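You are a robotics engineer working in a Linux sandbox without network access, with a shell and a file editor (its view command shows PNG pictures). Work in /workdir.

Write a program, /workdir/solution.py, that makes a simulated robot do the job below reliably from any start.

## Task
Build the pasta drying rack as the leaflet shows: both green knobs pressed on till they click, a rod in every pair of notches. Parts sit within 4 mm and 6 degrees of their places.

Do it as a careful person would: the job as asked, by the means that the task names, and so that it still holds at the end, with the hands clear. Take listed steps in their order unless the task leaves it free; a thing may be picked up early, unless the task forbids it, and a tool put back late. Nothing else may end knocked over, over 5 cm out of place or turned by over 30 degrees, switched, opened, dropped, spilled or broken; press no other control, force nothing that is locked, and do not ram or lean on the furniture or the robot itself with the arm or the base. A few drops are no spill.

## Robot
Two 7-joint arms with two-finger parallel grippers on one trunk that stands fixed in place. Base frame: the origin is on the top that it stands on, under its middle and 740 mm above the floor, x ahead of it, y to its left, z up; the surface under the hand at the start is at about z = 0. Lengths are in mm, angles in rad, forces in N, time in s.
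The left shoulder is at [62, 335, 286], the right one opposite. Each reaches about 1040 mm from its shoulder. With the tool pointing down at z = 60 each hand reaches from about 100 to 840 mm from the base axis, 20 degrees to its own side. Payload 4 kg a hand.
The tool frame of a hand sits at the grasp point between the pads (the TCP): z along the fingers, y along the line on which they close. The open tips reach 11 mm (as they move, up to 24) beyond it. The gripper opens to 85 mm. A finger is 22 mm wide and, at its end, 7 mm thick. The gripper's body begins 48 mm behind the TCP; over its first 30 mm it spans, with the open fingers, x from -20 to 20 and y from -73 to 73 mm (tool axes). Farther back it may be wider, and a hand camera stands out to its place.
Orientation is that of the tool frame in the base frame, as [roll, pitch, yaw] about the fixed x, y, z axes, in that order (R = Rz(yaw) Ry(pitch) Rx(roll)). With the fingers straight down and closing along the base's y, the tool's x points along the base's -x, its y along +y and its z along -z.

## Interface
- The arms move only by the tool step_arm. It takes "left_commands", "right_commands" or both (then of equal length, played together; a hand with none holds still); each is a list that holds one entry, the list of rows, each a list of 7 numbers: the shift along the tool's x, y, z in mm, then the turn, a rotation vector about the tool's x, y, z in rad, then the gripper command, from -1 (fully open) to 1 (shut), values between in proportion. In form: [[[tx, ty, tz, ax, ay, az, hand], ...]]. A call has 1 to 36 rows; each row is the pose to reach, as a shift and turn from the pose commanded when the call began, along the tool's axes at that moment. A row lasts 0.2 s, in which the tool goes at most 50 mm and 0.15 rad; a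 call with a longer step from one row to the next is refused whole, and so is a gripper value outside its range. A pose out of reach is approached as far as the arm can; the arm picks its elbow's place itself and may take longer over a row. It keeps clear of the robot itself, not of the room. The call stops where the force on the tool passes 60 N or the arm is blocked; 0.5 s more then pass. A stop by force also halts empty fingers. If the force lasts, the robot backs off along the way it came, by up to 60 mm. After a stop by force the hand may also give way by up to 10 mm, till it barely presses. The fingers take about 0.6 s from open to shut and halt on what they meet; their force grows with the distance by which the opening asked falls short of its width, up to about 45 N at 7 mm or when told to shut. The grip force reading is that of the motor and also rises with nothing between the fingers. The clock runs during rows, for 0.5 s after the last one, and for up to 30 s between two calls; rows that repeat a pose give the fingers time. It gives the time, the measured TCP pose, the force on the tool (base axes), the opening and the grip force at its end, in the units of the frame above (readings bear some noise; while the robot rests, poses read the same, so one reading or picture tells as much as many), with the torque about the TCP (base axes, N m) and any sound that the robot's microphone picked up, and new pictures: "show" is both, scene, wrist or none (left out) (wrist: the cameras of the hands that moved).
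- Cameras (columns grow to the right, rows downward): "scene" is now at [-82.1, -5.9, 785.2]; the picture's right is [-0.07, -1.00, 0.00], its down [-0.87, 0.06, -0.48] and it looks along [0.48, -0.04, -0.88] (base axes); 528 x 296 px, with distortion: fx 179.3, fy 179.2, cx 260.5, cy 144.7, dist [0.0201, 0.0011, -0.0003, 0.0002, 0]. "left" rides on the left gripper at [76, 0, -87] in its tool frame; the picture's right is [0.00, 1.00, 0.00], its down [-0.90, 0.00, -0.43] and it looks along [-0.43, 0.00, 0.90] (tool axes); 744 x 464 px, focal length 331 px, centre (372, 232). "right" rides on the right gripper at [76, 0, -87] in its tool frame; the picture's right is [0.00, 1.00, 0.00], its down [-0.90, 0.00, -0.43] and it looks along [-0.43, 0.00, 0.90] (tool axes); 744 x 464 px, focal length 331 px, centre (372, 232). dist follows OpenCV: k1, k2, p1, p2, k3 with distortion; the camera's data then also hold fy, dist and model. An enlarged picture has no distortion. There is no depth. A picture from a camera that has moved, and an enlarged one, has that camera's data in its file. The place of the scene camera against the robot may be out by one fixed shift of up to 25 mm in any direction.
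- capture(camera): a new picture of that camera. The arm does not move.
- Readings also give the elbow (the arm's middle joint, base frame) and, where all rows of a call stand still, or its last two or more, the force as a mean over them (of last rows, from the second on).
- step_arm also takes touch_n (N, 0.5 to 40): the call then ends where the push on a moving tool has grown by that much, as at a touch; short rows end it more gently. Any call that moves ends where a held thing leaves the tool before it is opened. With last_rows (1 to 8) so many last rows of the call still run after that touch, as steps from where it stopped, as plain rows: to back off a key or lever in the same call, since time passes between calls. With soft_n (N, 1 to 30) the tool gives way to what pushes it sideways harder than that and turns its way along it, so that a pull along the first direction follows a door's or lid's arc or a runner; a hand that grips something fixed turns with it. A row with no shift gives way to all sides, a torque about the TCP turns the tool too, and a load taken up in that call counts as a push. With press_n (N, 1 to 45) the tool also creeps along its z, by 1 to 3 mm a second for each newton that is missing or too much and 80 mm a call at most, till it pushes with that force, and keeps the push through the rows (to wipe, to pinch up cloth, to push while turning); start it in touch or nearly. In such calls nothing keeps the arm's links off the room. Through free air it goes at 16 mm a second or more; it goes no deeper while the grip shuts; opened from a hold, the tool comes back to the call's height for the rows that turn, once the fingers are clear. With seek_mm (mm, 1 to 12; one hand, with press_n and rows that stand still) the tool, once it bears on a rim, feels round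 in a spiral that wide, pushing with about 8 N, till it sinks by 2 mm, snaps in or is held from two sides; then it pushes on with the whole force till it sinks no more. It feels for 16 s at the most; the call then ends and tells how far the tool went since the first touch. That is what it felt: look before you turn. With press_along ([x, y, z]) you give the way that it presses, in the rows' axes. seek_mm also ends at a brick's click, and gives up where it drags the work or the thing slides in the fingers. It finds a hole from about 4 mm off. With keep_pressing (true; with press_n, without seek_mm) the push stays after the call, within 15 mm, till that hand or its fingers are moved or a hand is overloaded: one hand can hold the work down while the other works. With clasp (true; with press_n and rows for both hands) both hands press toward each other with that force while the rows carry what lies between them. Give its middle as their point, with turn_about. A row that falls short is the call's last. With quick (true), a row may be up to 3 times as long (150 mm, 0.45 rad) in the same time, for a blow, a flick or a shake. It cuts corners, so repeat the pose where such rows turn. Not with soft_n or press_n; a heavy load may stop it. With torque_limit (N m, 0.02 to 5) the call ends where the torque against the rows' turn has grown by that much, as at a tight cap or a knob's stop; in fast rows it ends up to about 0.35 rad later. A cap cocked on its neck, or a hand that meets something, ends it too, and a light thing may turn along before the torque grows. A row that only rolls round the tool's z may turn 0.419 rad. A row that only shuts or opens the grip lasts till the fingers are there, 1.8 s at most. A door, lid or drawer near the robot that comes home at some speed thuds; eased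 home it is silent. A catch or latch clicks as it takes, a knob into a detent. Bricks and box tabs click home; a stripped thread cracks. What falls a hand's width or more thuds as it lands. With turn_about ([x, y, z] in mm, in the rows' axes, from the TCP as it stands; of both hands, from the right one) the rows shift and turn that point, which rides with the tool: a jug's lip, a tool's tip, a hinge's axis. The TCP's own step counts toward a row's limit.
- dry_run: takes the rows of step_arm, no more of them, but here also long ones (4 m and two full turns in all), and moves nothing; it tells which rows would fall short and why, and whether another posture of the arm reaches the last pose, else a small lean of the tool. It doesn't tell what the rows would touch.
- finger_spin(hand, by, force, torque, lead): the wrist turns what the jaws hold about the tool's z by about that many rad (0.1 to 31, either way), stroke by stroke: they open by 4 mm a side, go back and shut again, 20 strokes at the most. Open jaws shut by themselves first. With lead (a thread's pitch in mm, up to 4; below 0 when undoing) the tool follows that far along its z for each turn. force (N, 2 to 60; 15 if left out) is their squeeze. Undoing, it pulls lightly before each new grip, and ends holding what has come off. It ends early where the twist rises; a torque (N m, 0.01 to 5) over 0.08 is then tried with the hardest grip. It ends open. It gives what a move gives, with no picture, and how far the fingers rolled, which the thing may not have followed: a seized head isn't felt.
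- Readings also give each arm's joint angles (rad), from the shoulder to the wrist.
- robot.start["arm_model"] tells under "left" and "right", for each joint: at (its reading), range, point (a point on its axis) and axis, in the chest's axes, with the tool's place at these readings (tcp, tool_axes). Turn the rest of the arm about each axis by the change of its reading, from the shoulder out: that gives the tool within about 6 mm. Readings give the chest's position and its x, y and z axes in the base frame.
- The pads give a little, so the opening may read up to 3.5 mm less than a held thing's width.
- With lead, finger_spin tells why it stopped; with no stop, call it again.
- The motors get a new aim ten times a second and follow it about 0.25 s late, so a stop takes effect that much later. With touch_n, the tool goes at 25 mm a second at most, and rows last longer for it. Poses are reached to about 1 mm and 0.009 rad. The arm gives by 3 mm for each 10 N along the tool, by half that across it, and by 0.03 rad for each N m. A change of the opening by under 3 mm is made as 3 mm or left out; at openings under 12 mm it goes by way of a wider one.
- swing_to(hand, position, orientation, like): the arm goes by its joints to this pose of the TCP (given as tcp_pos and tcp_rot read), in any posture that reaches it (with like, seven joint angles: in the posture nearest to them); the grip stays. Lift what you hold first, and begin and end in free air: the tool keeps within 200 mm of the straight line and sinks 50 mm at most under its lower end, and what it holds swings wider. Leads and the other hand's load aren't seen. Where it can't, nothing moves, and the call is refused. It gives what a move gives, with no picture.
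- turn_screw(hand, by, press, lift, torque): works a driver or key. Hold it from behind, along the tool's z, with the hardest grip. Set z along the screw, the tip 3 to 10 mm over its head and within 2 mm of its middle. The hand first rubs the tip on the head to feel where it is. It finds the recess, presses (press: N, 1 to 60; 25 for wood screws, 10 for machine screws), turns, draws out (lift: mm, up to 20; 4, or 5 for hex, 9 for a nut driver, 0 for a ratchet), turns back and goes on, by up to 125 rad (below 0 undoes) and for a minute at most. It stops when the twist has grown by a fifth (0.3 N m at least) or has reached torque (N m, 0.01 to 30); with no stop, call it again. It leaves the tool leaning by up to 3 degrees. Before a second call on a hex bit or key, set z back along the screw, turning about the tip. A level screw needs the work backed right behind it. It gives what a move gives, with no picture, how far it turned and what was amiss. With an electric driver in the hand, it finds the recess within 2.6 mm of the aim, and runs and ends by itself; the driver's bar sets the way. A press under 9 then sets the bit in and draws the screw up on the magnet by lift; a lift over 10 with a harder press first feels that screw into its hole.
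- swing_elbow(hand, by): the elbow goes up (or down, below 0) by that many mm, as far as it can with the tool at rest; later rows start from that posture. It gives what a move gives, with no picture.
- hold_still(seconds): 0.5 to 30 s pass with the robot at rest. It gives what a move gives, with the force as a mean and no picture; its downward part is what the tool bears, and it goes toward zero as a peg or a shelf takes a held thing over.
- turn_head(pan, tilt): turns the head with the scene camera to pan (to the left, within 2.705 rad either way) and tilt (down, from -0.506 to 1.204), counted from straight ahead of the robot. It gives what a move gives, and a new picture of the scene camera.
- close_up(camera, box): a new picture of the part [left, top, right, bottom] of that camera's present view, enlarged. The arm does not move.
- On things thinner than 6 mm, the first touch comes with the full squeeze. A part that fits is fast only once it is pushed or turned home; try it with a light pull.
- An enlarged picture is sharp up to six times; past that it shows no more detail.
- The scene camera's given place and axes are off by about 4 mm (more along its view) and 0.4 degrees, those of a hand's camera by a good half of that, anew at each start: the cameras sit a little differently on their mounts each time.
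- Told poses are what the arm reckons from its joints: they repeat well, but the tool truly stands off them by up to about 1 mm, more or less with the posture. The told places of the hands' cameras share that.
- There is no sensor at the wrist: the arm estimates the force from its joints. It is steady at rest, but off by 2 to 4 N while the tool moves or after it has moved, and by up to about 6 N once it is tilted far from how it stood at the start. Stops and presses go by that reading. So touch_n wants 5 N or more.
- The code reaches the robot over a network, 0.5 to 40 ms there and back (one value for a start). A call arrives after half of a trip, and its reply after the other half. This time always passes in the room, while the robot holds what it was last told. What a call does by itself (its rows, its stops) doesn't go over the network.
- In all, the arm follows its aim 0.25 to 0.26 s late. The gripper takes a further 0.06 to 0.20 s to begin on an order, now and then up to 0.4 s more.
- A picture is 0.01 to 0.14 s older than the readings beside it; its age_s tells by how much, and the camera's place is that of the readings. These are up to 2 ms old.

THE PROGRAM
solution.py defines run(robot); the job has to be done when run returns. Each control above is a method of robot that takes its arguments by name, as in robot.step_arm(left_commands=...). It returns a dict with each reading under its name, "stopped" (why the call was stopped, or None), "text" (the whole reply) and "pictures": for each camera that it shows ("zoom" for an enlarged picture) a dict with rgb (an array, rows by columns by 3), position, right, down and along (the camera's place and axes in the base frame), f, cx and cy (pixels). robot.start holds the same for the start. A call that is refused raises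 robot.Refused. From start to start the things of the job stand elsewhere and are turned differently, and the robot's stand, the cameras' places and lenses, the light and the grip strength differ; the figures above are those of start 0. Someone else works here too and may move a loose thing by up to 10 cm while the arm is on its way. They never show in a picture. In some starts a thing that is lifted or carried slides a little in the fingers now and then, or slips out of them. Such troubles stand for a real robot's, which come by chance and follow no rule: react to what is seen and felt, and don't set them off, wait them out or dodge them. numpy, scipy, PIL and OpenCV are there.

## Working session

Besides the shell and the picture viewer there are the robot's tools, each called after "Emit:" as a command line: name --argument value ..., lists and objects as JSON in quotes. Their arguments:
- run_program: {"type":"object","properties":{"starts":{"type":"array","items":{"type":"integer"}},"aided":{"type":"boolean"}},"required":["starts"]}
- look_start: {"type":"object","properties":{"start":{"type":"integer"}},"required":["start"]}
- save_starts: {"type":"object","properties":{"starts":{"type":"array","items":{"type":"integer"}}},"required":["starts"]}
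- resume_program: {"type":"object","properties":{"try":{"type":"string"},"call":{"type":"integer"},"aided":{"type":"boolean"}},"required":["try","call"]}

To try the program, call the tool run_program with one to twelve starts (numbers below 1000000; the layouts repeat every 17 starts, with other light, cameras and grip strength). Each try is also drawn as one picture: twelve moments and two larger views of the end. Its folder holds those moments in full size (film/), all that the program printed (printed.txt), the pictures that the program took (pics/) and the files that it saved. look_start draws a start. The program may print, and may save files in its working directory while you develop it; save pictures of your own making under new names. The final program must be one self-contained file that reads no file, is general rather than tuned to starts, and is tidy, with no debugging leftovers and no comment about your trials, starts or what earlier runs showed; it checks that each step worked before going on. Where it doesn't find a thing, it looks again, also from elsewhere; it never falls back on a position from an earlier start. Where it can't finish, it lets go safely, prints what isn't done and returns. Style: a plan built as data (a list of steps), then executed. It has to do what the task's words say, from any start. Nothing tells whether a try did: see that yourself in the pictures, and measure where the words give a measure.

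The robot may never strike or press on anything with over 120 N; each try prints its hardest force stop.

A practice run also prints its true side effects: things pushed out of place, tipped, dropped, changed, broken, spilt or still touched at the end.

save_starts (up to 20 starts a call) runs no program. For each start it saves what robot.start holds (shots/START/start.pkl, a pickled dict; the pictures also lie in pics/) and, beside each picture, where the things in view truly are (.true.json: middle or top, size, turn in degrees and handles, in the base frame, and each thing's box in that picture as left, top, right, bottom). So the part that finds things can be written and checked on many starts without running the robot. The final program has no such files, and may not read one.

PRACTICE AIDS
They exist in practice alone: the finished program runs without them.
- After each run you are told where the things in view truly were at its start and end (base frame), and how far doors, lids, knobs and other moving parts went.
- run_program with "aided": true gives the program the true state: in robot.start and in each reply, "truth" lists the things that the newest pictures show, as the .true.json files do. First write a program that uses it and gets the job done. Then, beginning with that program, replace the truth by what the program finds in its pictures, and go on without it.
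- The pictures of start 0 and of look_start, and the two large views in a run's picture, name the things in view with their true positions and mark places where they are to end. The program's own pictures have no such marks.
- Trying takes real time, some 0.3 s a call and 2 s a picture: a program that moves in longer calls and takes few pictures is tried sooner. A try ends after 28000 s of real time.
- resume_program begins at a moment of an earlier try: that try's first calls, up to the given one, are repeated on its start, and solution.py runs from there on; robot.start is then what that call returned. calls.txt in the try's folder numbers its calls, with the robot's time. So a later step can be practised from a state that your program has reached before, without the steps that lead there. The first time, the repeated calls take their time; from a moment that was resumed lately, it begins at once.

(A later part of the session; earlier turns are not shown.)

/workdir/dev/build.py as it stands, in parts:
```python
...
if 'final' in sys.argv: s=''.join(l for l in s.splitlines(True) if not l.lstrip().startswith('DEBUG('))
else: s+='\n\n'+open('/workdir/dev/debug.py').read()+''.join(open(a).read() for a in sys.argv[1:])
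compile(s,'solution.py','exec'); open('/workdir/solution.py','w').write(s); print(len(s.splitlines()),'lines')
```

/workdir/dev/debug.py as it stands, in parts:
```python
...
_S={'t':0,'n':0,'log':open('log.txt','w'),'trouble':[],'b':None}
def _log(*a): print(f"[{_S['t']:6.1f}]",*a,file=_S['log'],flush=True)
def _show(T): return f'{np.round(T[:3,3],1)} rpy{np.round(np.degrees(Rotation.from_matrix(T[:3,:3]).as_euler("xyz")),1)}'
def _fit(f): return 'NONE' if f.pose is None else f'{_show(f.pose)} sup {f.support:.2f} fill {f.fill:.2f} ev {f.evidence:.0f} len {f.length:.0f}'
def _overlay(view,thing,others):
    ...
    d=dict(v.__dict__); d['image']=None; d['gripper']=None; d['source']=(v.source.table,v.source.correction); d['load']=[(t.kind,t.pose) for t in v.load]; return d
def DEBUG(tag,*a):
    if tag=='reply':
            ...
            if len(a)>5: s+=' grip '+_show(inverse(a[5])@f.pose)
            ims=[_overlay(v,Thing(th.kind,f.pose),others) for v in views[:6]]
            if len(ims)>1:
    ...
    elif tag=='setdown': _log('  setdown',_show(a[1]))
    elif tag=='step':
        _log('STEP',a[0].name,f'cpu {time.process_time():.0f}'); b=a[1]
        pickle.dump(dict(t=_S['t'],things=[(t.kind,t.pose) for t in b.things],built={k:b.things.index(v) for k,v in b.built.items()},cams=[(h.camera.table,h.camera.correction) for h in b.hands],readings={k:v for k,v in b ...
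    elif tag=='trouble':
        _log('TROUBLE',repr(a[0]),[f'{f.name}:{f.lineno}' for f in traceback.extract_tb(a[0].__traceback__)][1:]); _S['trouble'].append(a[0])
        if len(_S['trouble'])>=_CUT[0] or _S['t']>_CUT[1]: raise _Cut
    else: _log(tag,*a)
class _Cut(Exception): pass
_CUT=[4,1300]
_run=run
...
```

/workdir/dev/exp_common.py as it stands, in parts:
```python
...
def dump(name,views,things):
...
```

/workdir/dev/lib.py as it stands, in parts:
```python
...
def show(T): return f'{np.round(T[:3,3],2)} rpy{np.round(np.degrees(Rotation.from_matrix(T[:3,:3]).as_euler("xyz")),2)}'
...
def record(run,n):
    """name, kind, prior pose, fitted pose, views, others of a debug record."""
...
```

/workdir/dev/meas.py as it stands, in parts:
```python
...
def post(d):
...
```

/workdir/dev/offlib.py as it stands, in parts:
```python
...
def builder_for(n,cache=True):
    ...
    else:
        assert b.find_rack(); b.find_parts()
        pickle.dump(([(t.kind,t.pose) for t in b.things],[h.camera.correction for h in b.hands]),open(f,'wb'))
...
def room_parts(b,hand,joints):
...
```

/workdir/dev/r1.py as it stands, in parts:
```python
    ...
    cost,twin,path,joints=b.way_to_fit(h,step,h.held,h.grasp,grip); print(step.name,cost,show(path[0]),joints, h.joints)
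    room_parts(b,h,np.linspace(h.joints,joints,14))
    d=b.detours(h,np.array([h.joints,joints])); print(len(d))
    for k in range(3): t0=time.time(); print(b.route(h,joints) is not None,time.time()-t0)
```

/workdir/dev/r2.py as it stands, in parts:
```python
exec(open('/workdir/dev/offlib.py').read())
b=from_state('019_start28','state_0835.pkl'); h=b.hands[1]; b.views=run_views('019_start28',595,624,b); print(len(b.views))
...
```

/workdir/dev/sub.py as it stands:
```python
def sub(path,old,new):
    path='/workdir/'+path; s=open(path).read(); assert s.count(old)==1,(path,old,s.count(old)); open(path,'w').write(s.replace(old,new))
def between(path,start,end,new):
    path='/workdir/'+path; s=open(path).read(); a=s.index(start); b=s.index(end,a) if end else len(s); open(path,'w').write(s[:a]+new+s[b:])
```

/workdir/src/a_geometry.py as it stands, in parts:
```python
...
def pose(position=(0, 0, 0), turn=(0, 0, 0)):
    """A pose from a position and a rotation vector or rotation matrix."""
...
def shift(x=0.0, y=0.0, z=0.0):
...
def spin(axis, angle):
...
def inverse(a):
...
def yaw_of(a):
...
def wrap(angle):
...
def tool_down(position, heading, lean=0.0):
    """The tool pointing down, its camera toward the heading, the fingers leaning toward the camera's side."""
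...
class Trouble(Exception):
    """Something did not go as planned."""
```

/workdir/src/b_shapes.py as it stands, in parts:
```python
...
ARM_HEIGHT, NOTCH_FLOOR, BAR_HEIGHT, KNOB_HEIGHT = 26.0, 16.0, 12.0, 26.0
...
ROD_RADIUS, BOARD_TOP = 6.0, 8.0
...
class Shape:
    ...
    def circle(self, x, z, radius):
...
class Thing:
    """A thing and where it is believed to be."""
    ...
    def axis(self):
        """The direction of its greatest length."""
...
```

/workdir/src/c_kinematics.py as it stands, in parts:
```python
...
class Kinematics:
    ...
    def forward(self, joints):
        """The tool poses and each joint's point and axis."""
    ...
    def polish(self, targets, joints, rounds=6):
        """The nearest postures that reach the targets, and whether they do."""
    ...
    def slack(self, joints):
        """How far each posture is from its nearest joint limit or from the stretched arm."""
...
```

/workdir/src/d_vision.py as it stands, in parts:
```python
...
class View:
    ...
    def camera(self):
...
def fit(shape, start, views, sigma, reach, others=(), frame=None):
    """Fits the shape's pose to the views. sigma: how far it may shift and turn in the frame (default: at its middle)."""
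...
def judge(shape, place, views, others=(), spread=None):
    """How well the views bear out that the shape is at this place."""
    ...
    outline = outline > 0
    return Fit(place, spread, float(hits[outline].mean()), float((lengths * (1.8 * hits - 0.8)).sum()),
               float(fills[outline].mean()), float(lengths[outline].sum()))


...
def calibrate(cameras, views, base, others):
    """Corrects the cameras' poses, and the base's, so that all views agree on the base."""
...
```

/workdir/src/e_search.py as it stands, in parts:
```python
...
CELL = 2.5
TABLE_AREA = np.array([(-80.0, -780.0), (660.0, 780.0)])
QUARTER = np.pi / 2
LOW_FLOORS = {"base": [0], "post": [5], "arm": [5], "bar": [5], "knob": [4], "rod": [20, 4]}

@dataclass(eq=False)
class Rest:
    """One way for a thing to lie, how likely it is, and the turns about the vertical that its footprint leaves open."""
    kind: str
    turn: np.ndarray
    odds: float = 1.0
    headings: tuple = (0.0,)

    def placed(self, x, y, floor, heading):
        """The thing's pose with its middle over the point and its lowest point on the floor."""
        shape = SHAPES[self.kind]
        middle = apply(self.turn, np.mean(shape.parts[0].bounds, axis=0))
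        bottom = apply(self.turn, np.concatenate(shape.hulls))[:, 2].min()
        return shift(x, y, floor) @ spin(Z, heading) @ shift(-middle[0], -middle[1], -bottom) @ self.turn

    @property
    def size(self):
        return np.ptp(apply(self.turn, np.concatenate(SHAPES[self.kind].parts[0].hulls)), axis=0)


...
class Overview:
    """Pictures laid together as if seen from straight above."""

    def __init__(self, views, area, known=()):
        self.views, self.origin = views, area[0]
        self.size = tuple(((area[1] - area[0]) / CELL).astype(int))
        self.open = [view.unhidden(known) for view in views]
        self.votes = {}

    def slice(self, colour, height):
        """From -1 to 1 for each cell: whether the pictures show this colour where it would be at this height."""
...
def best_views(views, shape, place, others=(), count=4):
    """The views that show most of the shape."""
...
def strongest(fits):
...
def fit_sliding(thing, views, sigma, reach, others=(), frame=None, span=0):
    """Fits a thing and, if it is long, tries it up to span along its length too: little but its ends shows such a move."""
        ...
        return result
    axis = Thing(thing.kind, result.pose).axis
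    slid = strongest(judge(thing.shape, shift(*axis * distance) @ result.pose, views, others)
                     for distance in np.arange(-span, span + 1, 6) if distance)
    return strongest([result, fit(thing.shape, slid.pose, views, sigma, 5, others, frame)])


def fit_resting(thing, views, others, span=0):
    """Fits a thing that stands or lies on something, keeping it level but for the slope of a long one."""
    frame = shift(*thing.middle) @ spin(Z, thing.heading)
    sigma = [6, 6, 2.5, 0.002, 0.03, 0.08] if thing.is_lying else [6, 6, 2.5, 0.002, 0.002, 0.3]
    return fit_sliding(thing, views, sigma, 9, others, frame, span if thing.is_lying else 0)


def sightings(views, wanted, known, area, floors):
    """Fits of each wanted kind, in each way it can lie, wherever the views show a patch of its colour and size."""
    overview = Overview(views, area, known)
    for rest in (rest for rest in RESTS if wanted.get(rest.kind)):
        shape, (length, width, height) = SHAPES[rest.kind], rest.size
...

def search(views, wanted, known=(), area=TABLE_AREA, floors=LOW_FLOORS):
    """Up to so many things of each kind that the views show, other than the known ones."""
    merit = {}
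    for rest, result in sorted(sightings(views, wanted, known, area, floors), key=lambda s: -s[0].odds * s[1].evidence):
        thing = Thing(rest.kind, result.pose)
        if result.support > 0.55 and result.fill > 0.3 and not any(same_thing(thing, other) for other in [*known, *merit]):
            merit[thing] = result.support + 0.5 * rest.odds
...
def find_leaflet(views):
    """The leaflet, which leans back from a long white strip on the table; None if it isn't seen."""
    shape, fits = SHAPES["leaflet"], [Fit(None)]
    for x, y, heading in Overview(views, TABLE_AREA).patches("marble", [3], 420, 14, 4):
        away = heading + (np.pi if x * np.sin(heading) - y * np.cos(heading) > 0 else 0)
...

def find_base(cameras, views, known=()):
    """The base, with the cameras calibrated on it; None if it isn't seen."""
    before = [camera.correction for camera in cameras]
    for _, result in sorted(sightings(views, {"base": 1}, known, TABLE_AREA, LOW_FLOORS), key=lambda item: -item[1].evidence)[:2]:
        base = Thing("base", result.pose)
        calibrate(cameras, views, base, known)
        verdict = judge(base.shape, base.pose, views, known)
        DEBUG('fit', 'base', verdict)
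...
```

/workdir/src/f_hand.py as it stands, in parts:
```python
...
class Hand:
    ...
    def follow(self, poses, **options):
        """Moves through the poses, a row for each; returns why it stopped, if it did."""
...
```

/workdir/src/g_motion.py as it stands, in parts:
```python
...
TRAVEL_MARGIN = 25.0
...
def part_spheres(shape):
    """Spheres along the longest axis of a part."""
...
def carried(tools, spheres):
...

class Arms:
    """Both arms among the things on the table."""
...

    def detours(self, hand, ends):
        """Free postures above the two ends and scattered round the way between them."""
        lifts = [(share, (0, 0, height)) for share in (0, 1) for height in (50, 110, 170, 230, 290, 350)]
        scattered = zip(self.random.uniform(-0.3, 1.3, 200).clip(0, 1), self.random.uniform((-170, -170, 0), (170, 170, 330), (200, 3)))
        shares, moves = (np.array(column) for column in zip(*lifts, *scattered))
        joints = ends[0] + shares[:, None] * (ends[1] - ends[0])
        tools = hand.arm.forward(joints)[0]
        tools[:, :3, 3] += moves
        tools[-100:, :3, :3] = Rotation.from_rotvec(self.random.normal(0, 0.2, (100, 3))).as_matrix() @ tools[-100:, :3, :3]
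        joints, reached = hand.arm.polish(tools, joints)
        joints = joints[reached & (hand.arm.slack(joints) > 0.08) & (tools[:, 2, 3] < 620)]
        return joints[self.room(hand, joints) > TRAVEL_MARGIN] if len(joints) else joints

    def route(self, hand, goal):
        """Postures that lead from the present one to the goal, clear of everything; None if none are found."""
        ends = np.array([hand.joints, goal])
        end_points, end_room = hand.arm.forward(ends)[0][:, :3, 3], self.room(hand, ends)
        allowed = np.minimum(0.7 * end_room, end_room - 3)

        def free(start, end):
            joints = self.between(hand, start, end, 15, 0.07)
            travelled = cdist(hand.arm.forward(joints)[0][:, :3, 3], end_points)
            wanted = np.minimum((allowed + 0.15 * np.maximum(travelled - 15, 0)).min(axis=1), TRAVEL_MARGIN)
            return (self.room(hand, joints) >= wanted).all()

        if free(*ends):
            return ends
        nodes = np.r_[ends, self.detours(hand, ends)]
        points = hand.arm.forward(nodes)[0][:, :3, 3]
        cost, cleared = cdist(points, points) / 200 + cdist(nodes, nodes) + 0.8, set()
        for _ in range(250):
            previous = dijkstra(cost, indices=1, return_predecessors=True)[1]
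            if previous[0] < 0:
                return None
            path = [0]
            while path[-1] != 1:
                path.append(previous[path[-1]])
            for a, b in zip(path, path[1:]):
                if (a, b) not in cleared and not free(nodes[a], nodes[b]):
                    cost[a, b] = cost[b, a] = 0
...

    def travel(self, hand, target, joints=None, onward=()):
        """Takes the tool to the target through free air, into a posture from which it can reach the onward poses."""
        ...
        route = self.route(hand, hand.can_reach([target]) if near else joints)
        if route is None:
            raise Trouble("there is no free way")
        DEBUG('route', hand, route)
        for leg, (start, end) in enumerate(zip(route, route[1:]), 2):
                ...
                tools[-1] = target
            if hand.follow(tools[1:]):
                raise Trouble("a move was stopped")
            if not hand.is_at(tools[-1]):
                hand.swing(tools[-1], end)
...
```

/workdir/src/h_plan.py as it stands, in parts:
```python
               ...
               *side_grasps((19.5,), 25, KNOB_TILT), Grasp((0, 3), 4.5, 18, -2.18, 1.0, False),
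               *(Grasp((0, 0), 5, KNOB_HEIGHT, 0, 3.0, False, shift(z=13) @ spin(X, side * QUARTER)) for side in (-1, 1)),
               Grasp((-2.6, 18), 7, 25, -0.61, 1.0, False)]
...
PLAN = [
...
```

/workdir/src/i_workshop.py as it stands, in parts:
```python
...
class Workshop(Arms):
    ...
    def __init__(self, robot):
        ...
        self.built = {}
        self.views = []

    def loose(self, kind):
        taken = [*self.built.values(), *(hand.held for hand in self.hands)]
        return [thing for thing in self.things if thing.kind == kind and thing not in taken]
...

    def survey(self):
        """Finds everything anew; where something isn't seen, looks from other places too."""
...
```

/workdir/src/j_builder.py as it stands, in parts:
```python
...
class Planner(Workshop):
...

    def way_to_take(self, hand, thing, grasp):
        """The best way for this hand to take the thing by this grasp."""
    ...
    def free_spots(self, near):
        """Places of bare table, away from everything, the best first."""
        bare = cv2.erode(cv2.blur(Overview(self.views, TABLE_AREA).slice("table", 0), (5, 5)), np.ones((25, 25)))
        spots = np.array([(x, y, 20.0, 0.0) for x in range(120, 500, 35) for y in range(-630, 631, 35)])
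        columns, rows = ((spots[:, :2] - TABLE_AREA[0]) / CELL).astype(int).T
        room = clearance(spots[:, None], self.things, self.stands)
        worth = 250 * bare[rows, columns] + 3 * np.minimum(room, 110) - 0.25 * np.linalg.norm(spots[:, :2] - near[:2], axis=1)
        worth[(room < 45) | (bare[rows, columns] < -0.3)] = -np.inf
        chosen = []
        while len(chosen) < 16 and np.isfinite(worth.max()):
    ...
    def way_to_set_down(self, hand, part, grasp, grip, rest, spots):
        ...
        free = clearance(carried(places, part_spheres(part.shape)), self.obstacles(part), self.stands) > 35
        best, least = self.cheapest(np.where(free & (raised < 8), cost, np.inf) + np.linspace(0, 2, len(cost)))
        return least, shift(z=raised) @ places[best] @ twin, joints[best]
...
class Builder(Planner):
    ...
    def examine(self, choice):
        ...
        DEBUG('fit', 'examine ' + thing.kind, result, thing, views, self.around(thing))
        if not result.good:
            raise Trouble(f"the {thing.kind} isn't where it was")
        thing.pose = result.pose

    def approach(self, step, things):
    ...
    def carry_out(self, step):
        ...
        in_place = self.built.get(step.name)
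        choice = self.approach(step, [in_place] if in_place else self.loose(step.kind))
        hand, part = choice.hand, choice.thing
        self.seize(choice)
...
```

View /tmp/m.jpg

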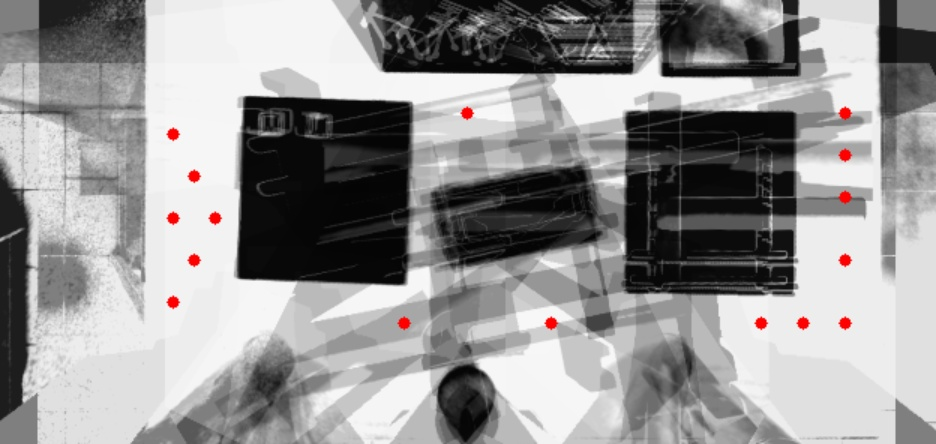

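```bash
cd /workdir && python3 - <<'EOF'
import sys; sys.path.insert(0,'dev')
from sub import *
# Fit: missed
between('src/d_vision.py',"@dataclass\nclass Fit:","    @property\n    def good",'''@dataclass
class Fit:
    """A fitted pose. found, missed: mm of its edges that the pictures show and lack. length: of its outline alone.
    support: the share of the outline that is found. fill: how much the colour inside is the part's own.
    """
    pose: np.ndarray
    spread: np.ndarray = None
    found: float = 0.0
    missed: float = 0.0
    length: float = 0.0
    support: float = 0.0
    fill: float = 0.0

    @property
    def evidence(self):
        return self.found - 0.8 * self.missed

''')
sub('src/d_vision.py',"""    return Fit(place, spread, float(hits[outline].mean()), float((lengths * (1.8 * hits - 0.8)).sum()),
               float(fills[outline].mean()), float(lengths[outline].sum()))
""","""    return Fit(place, spread, lengths @ hits, lengths @ (1 - hits), lengths[outline].sum(), hits[outline].mean(), fills[outline].mean())
""")
between('src/e_search.py',"    axis = Thing(thing.kind, result.pose).axis","def fit_resting",'''    axis = Thing(thing.kind, result.pose).axis
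    slid = strongest(judge(thing.shape, shift(*axis * distance) @ result.pose, views, others)
                     for distance in np.arange(-span, span + 1, 6) if distance)
    slid = fit(thing.shape, slid.pose, views, sigma, 5, others, frame)
    return strongest([result, slid]) if slid.missed < result.missed - 5 else result


''')
sub('src/e_search.py',"span if thing.is_lying else 0)","span)")
# routes
between('src/g_motion.py',"    def detours(self","    def travel(self",'''    def detours(self, hand, ends):
        """Free postures above the line between the two ends and scattered round it, and the room that each has."""
        lifts = [(share, (0, 0, height)) for share in np.linspace(0, 1, 5) for height in range(50, 400, 60)]
        scattered = zip(self.random.uniform(-0.3, 1.3, 200).clip(0, 1), self.random.uniform((-170, -170, 0), (170, 170, 330), (200, 3)))
        shares, moves = (np.array(column) for column in zip(*lifts, *scattered))
        joints = ends[0] + shares[:, None] * (ends[1] - ends[0])
        tools = hand.arm.forward(joints)[0]
        tools[:, :3, 3] += moves
        tools[-100:, :3, :3] = Rotation.from_rotvec(self.random.normal(0, 0.2, (100, 3))).as_matrix() @ tools[-100:, :3, :3]
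        joints, reached = hand.arm.polish(tools, joints)
        room = self.room(hand, joints)
        usable = reached & (hand.arm.slack(joints) > 0.08) & (tools[:, 2, 3] < 620) & (room > TRAVEL_MARGIN)
        return joints[usable], room[usable]

    def route(self, hand, goal):
        """Postures that lead from the present one to the goal, clear of everything."""
        ends = np.array([hand.joints, goal])
        end_points, end_room = hand.arm.forward(ends)[0][:, :3, 3], self.room(hand, ends)
        allowed = np.minimum(0.7 * end_room, end_room - 3)

        def free(start, end):
            joints = self.between(hand, start, end, 15, 0.07)
            travelled = cdist(hand.arm.forward(joints)[0][:, :3, 3], end_points)
            wanted = np.minimum((allowed + gain * np.maximum(travelled - 15, 0)).min(axis=1), TRAVEL_MARGIN)
            return (self.room(hand, joints) >= wanted).all()

        for gain in (0.15, 0.15, 0.1, 0.1, 0.05, 0.05, 0.02):
            if free(*ends):
                return ends
            nodes, room = self.detours(hand, ends)
            nodes, tightness = np.r_[ends, nodes], 40 / np.r_[99, 99, np.minimum(room, 99)]
            points = hand.arm.forward(nodes)[0][:, :3, 3]
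            cost = (cdist(points, points) / 200 + cdist(nodes, nodes)) * (tightness + tightness[:, None]) + 0.8
            path = cheapest_path(cost, lambda a, b: free(nodes[a], nodes[b]))
            if path:
                return nodes[path]
        raise Trouble("there is no free way")

''')
sub('src/g_motion.py',"""        if route is None:
            raise Trouble("there is no free way")
""","")
sub('src/g_motion.py',"class Arms:",'''def cheapest_path(cost, free):
    """The nodes of the cheapest path from node 0 to node 1 whose legs are all free; None if none is found."""
    cleared = set()
    for _ in range(250):
        previous, path = dijkstra(cost, indices=1, return_predecessors=True)[1], [0]
        if previous[0] < 0:
            break
        while path[-1] != 1:
            path.append(previous[path[-1]])
        for leg in zip(path, path[1:]):
            if leg not in cleared and not free(*leg):
                cost[leg] = cost[leg[::-1]] = 0
                break
            cleared.add(leg)
        else:
            return path
    return None


class Arms:''')
sub('src/g_motion.py',"""            if hand.follow(tools[1:]):
                raise Trouble("a move was stopped")
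""","""            if hand.follow(tools[1:]):
                raise Trouble("the part has slipped out" if hand.held and hand.width < 4 else "a move was stopped")
""")
sub('dev/r1.py',"    d=b.detours(h,np.array([h.joints,joints])); print(len(d))\n","")
sub('dev/r1.py',"    room_parts(b,h,np.linspace(h.joints,joints,14))\n","")
sub('dev/r1.py',"for k in range(3): t0=time.time(); print(b.route(h,joints) is not None,time.time()-t0)","for k in range(8): t0=time.time(); r=b.route(h,joints); print(h.arm.forward(r)[0][:,:3,3].round().tolist(),round(time.time()-t0,1))")
EOF
OMP_NUM_THREADS=1 python3 dev/r1.py
```

```text
rod 6 3.243430946498765 [197.76 145.89 320.3 ] rpy[180.     0.   -82.78] [ 0.927 -0.183  0.003  1.978  0.001  1.347  0.521] [ 1.242  0.948 -0.018  1.154 -0.239  1.144 -2.623]
[[176.0, -247.0, 72.0], [325.0, -298.0, 214.0], [309.0, -95.0, 431.0], [198.0, 146.0, 320.0]] 0.4
[[176.0, -247.0, 72.0], [243.0, -234.0, 341.0], [271.0, 85.0, 434.0], [198.0, 146.0, 320.0]] 1.1
[[176.0, -247.0, 72.0], [375.0, -289.0, 287.0], [198.0, 146.0, 320.0]] 0.3
[[176.0, -247.0, 72.0], [248.0, -341.0, 148.0], [383.0, -194.0, 380.0], [198.0, 146.0, 320.0]] 0.4
[[176.0, -247.0, 72.0], [282.0, -257.0, 203.0], [278.0, 78.0, 476.0], [198.0, 146.0, 320.0]] 0.6
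[[176.0, -247.0, 72.0], [334.0, -232.0, 336.0], [284.0, -197.0, 449.0], [198.0, 146.0, 320.0]] 0.4
[[176.0, -247.0, 72.0], [334.0, -231.0, 219.0], [291.0, -146.0, 414.0], [198.0, 146.0, 320.0]] 0.4
[[176.0, -247.0, 72.0], [198.0, -193.0, 393.0], [340.0, -102.0, 391.0], [214.0, -54.0, 407.0], [198.0, 146.0, 320.0]] 1.5
rod 4 3.2773546580544797 [203.25  38.42 320.93] rpy[180.    0.  -78.4] [ 1.197  0.211  0.001  1.574 -0.     1.356 -2.565] [-0.387  0.478  0.028  2.241  0.14   0.657 -1.284]
[[280.0, -457.0, 73.0], [365.0, 39.0, 451.0], [203.0, 38.0, 321.0]] 0.6
[[280.0, -457.0, 73.0], [334.0, -393.0, 437.0], [203.0, 38.0, 321.0]] 0.4
[[280.0, -457.0, 73.0], [513.0, -195.0, 436.0], [203.0, 38.0, 321.0]] 0.8
[[280.0, -457.0, 73.0], [363.0, -368.0, 413.0], [354.0, -242.0, 413.0], [203.0, 38.0, 321.0]] 0.8
[[280.0, -457.0, 73.0], [338.0, -525.0, 229.0], [294.0, -202.0, 425.0], [203.0, 38.0, 321.0]] 1.0
[[280.0, -457.0, 73.0], [322.0, -393.0, 450.0], [203.0, 38.0, 321.0]] 0.5
[[280.0, -457.0, 73.0], [397.0, -366.0, 383.0], [310.0, -201.0, 435.0], [203.0, 38.0, 321.0]] 0.8
[[280.0, -457.0, 73.0], [339.0, -469.0, 279.0], [291.0, -324.0, 400.0], [203.0, 38.0, 321.0]] 0.7
```

```bash
cd /workdir && python3 - <<'EOF'
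import sys; sys.path.insert(0,'dev')
from sub import *
between('src/i_workshop.py',"    def survey(self):",None,'''    def circle(self, hand, height, shares):
        """Pictures from above the base, the wrist turned by these shares of its range."""
        self.park(self.other(hand))
        middle, views = (*self.built["base"].pose[:2, 3], height), []
        poses = np.array([tool_down(middle, heading) @ shift(x=-15) for heading in np.arange(-np.pi, np.pi, 0.26)])
        cost, joints = self.rate(hand, poses[:, None], hand.opening, (), 0)
        cost[self.room(hand, joints) < TRAVEL_MARGIN] = np.inf
        usable = [k for k in np.argsort(joints[:, 6]) if cost[k] < cost.min() + 1.5]
        for k in dict.fromkeys(usable[round(share * (len(usable) - 1))] for share in shares if usable):
            with suppress(Trouble):
                self.travel(hand, poses[k], joints[k])
                views.append(hand.look())
        return views

    def survey(self):
        """Finds everything anew; where something isn't seen, looks from other places too."""
        views = []
        for hand in self.hands:
            if len(self.built) > 1 and not hand.held:
                hand.opening = 24
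                views += self.circle(hand, 480, (0.3, 0.7))
        for vantages in (VANTAGES, MORE_VANTAGES):
            self.views = views = views + self.tour(vantages)
            if self.find_base():
                self.find_fixtures()
                self.find_rack()
                self.find_loose(self.doubted)
                if not self.missing():
                    return
        if not self.built:
            raise Trouble("the base isn't seen")
        self.find_loose()

    def find_base(self):
        """Finds the base; what is built on it goes along. Returns whether it is seen."""
        if not self.built:
            base = first_base([hand.camera for hand in self.hands], self.views)
            self.built = {"base": base} if base else {}
            return base is not None
        base, *parts = self.built.values()
        places = [base.pose] + [result.pose for _, result in sightings(self.views, {"base": 1}, (), LOW_FLOORS)]
        trials = []
        for place in places:
            place = place if abs(wrap(yaw_of(place) - yaw_of(base.pose))) < QUARTER else place @ spin(Z, np.pi)
            level = shift(*place[:2, 3]) @ spin(Z, yaw_of(place))
            moved = [Thing(part.kind, level @ inverse(base.pose) @ part.pose) for part in parts]
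            trials.append(fit(base.shape, level, self.views, [5, 5, 0.3, 0.001, 0.001, 0.03], 7, moved))
        best = strongest(trials)
        DEBUG('fit', 'base again', best)
        if best.support < 0.5:
            return False
        change = best.pose @ inverse(base.pose)
        for thing in self.built.values():
            thing.pose = change @ thing.pose
        return True

    def find_fixtures(self):
        """Forgets where the parts were, and finds the leaflet."""
        leaflet = find_leaflet(self.views)
        kept = ("wall", "holder") if leaflet else ("wall", "holder", "leaflet")
        self.things = [thing for thing in self.things if thing.kind in kept]
        self.things += filter(None, [leaflet, self.built["base"], *(hand.held for hand in self.hands)])

    def find_rack(self):
        """Finds the parts that are in their places, or nearly."""
        for step in PLAN:
            expected = self.built.pop(step.name, None)
            if all(mate in self.built for mate in step.mates):
                part, others = Thing(step.kind, step.goal(self.built)), list(self.built.values())
                views = best_views(self.views, part.shape, part.pose, others)
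                if expected and not views:
                    self.built[step.name] = part
                if step.name in self.built or self.inspect(step, part, views, others, 0.42 if expected else 0.7):
                    self.things.append(part)

    def inspect(self, step, part, views, others, enough):
        """Looks for the part in the step's place and counts it as built if it sits well. Returns whether it is seen."""
        goal = step.goal(self.built)
        result = fit_sliding(Thing(part.kind, goal), views, [3, 3, 1.5, 0.01, 0.02, 0.04], 5, others, span=30 * (part.kind == "rod"))
        DEBUG('fit', 'inspect ' + step.name, result, Thing(part.kind, goal), views, others)
        if result.length < 20 or result.support < enough or result.fill < 0.2:
            return False
        part.pose, error = result.pose, inverse(goal) @ result.pose
        aside = abs(error[0, 3]) if part.kind == "rod" else 0
        if aside < 3 and error[2, 3] < 5 and error[2, 2] > np.cos(0.09):
            self.built[step.name] = part
        return True

    def find_loose(self, shunned=()):
        """Finds the missing parts, on the table or on the rack, but not in the places of the shunned ones."""
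        for floors in (LOW_FLOORS, HIGH_FLOORS):
            if self.missing():
                self.things += search(self.views, self.missing(), self.around(), floors, shunned)
        if not any(thing.kind == "holder" for thing in self.things):
            self.things += [Thing("holder", shift(z=BOARD_TOP - post.bottom) @ post.pose) for post in self.loose("post") if post.axis[2] > 0.9]
        DEBUG('things', self)

    def tune_cameras(self):
        """Calibrates the hand cameras finely, on the base seen from close by and from several sides."""
        base = self.built["base"]
        views = [view for hand in self.hands for view in self.circle(hand, 190, (0, 0.33, 0.67, 1))]
        if fit(base.shape, base.pose, views, [3, 3, 0.3, 0.001, 0.001, 0.02], 5, self.around(base)).support < 0.5:
            raise Trouble("the base isn't where it was")
        calibrate([hand.camera for hand in self.hands], self.views + views, base, self.around(base))
        DEBUG('cameras', self, self.views + views)
''')
sub('src/i_workshop.py',"        self.views = []\n\n    def loose","        self.views = []\n        self.doubted = []\n\n    def loose")
sub('src/e_search.py',"def sightings(views, wanted, known, area, floors):","def sightings(views, wanted, known, floors):")
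sub('src/e_search.py',"Overview(views, area, known)\n","Overview(views, known)\n")
sub('src/e_search.py',"""    def __init__(self, views, area, known=()):
        self.views, self.origin = views, area[0]
        self.size = tuple(((area[1] - area[0]) / CELL).astype(int))
""","""    def __init__(self, views, known=()):
        self.views, self.origin = views, TABLE_AREA[0]
        self.size = tuple(((TABLE_AREA[1] - self.origin) / CELL).astype(int))
""")
sub('src/e_search.py',"def search(views, wanted, known=(), area=TABLE_AREA, floors=LOW_FLOORS):","def search(views, wanted, known, floors, shunned):")
sub('src/e_search.py',"other than the known ones.","other than the known and the shunned ones.")
sub('src/e_search.py',"sightings(views, wanted, known, area, floors), key","sightings(views, wanted, known, floors), key")
sub('src/e_search.py',"[*known, *merit]","[*known, *shunned, *merit]")
sub('src/e_search.py',"Overview(views, TABLE_AREA).patches","Overview(views).patches")
sub('src/e_search.py',"def find_base(cameras, views, known=()):","def first_base(cameras, views):")
sub('src/e_search.py','sightings(views, {"base": 1}, known, TABLE_AREA, LOW_FLOORS)','sightings(views, {"base": 1}, (), LOW_FLOORS)')
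sub('src/e_search.py',"calibrate(cameras, views, base, known)","calibrate(cameras, views, base, ())")
sub('src/e_search.py',"judge(base.shape, base.pose, views, known)","judge(base.shape, base.pose, views)")
# builder
sub('src/j_builder.py',"""        bare = cv2.erode(cv2.blur(Overview(self.views, TABLE_AREA).slice("table", 0), (5, 5)), np.ones((25, 25)))
""","""        table = Overview(self.views).slice("table", 0)
        bare = cv2.erode(cv2.blur(table, (5, 5)), np.ones((25, 25)))
""")
sub('src/j_builder.py',"""        worth = 250 * bare[rows, columns] + 3 * np.minimum(room, 110) - 0.25 * np.linalg.norm(spots[:, :2] - near[:2], axis=1)
""","""        worth = 250 * bare[rows, columns] + 3 * np.minimum(room, 110) - 0.25 * np.linalg.norm(spots[:, :2] - near[:2], axis=1)
        worth -= 1.5 * np.maximum(np.abs(spots[:, 1]) - 500, 0)
""")
sub('src/j_builder.py',"""        table = Overview(self.views).slice("table", 0)
        bare = cv2.erode(cv2.blur(table, (5, 5)), np.ones((25, 25)))
""","""        bare = cv2.erode(cv2.blur(Overview(self.views).slice("table", 0), (5, 5)), np.ones((25, 25)))
""")
sub('src/j_builder.py',"free & (raised < 8), cost, np.inf) +","free & (raised < 14), cost + raised / 4, np.inf) +")
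sub('src/j_builder.py',"""        if not result.good:
            raise Trouble(f"the {thing.kind} isn't where it was")
""","""        if not result.good:
            self.doubted.append(thing)
            raise Trouble(f"the {thing.kind} isn't where it was")
""")
sub('src/j_builder.py',"""        choice = self.approach(step, [in_place] if in_place else self.loose(step.kind))
""","""        choice = self.approach(step, [in_place] if in_place else self.first_to_take(step.kind))
""")
sub('src/j_builder.py',"""    def way_to_take(self, hand, thing, grasp):""",'''    def first_to_take(self, kind):
        """The loose parts of a kind; only those that lie on the rack, if any do, as they may be in the way."""
        parts = self.loose(kind)
        return [part for part in parts if clearance(carried(part.pose[None], part_spheres(part.shape)), self.built.values()) < 3] or parts

    def way_to_take(self, hand, thing, grasp):''')
sub('src/h_plan.py',"Grasp((0, 0), 5, KNOB_HEIGHT","Grasp((0, 0), 3, KNOB_HEIGHT")
sub('dev/offlib.py',"assert b.find_rack(); b.find_parts()","assert b.find_base(); b.find_fixtures(); b.find_rack(); b.find_loose()")
# debug
sub('dev/debug.py',"ims=[_overlay(v,Thing(th.kind,f.pose),others) for v in views[:6]]","ims=[_overlay(v,Thing(th.kind,f.pose),others) for v in views[:6]] or [np.zeros((8,8,3),'u1')]")
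sub('dev/debug.py',"ev {f.evidence:.0f} len","found {f.found:.0f} miss {f.missed:.0f} len")
between('dev/debug.py',"    elif tag=='step':","        if len(_S['trouble'])","""    elif tag=='step':
        _log('STEP',a[0].name,f'cpu {time.process_time():.0f}'); _dump(a[1])
    elif tag=='trouble':
        _log('TROUBLE',repr(a[0]),[f'{f.name}:{f.lineno}' for f in traceback.extract_tb(a[0].__traceback__)][1:]); _S['trouble'].append(a[0]); _dump(a[1])
""")
sub('dev/debug.py',"def DEBUG(tag,*a):","""def _dump(b):
    hands=[dict(opening=h.opening,held=b.things.index(h.held) if h.held in b.things else None,grip=h.grip,grasp=HANDLING[h.held.kind].grasps.index(h.grasp) if h.held else None) for h in b.hands]
    pickle.dump(dict(t=_S['t'],hands=hands,things=[(t.kind,t.pose) for t in b.things],built={k:b.things.index(v) for k,v in b.built.items() if v in b.things},cams=[(h.camera.table,h.camera.correction) for h in b.hands],readings={k:v for k,v in b.hands[0].readings.items() if k!='pictures'}),open(f'state_{int(_S["t"]):04d}.pkl','wb'))
def DEBUG(tag,*a):""")
sub('dev/debug.py',"_CUT=[4,1300]","_CUT=[7,1700]")
EOF
python3 dev/build.py; grep -n "TABLE_AREA" src/*.py | cut -c1-140
cat > dev/r3.py <<'EOF'
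exec(open('/workdir/dev/lib.py').read())
for run,n in [('019_start18',53),('019_start18',56),('019_start17',80),('019_start21',100),('019_start28',1),('019_start17',105)]:
    name,kind,p0,p1,views,others=record(run,n)
    if name.startswith('held'):
        r=fit_sliding(Thing(kind,p0),views,[3,.7,3,.004,.04,.006],5,frame=views[0].tool@shift(z=12),span=12)
    elif name.startswith('inspect'): r=fit_sliding(Thing(kind,p0), views, [3, 3, 1.5, 0.01, 0.02, 0.04], 5, others, span=30)
    else: r=fit_resting(Thing(kind,p0),views,others,18)
    print(run,n,name,'was',show(inverse(p0)@p1),'now',show(inverse(p0)@r.pose),round(r.support,2),round(r.found),round(r.missed))
EOF
OMP_NUM_THREADS=1 python3 dev/r3.py
```

```text
2061 lines
src/e_search.py:6:TABLE_AREA = np.array([(-80.0, -780.0), (660.0, 780.0)])
src/e_search.py:51:        self.views, self.origin = views, TABLE_AREA[0]
src/e_search.py:52:        self.size = tuple(((TABLE_AREA[1] - self.origin) / CELL).astype(int))
src/j_builder.py:80:        columns, rows = ((spots[:, :2] - TABLE_AREA[0]) / CELL).astype(int).T
019_start18 53 held rod (1) was [-12.11   0.04  -0.63] rpy[-0.   -0.04  0.03] now [-0.11  0.04 -0.52] rpy[-0.   -0.09  0.03] 1.0 297 2
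019_start18 56 held rod (1) was [-12.    -0.02   0.51] rpy[-0.   -0.44 -0.  ] now [-0.01 -0.05  0.98] rpy[-0.   -0.7  -0.02] 0.99 297 3
019_start17 80 inspect rod 2 was [ 3.38 -0.25 -0.18] rpy[-0.01  1.06  0.07] now [-0.81 -0.24 -0.65] rpy[-0.    0.21  0.06] 0.96 405 19
019_start21 100 inspect rod 5 was [3.95 0.22 0.49] rpy[-0.03  0.29 -0.23] now [-1.09  0.2   0.46] rpy[-0.02  0.29 -0.22] 0.86 969 167
019_start28 1 examine post was [ 1.83 -4.21  4.06] rpy[ 0.01 -0.04  2.56] now [  2.    -4.14 -13.96] rpy[-0.02 -0.02  1.92] 0.87 611 142
019_start17 105 held rod (1) was [-11.97  -0.04   0.22] rpy[ 0.   -0.17 -0.02] now [ 0.01 -0.03  0.14] rpy[ 0.   -0.11 -0.02] 1.0 394 2
```

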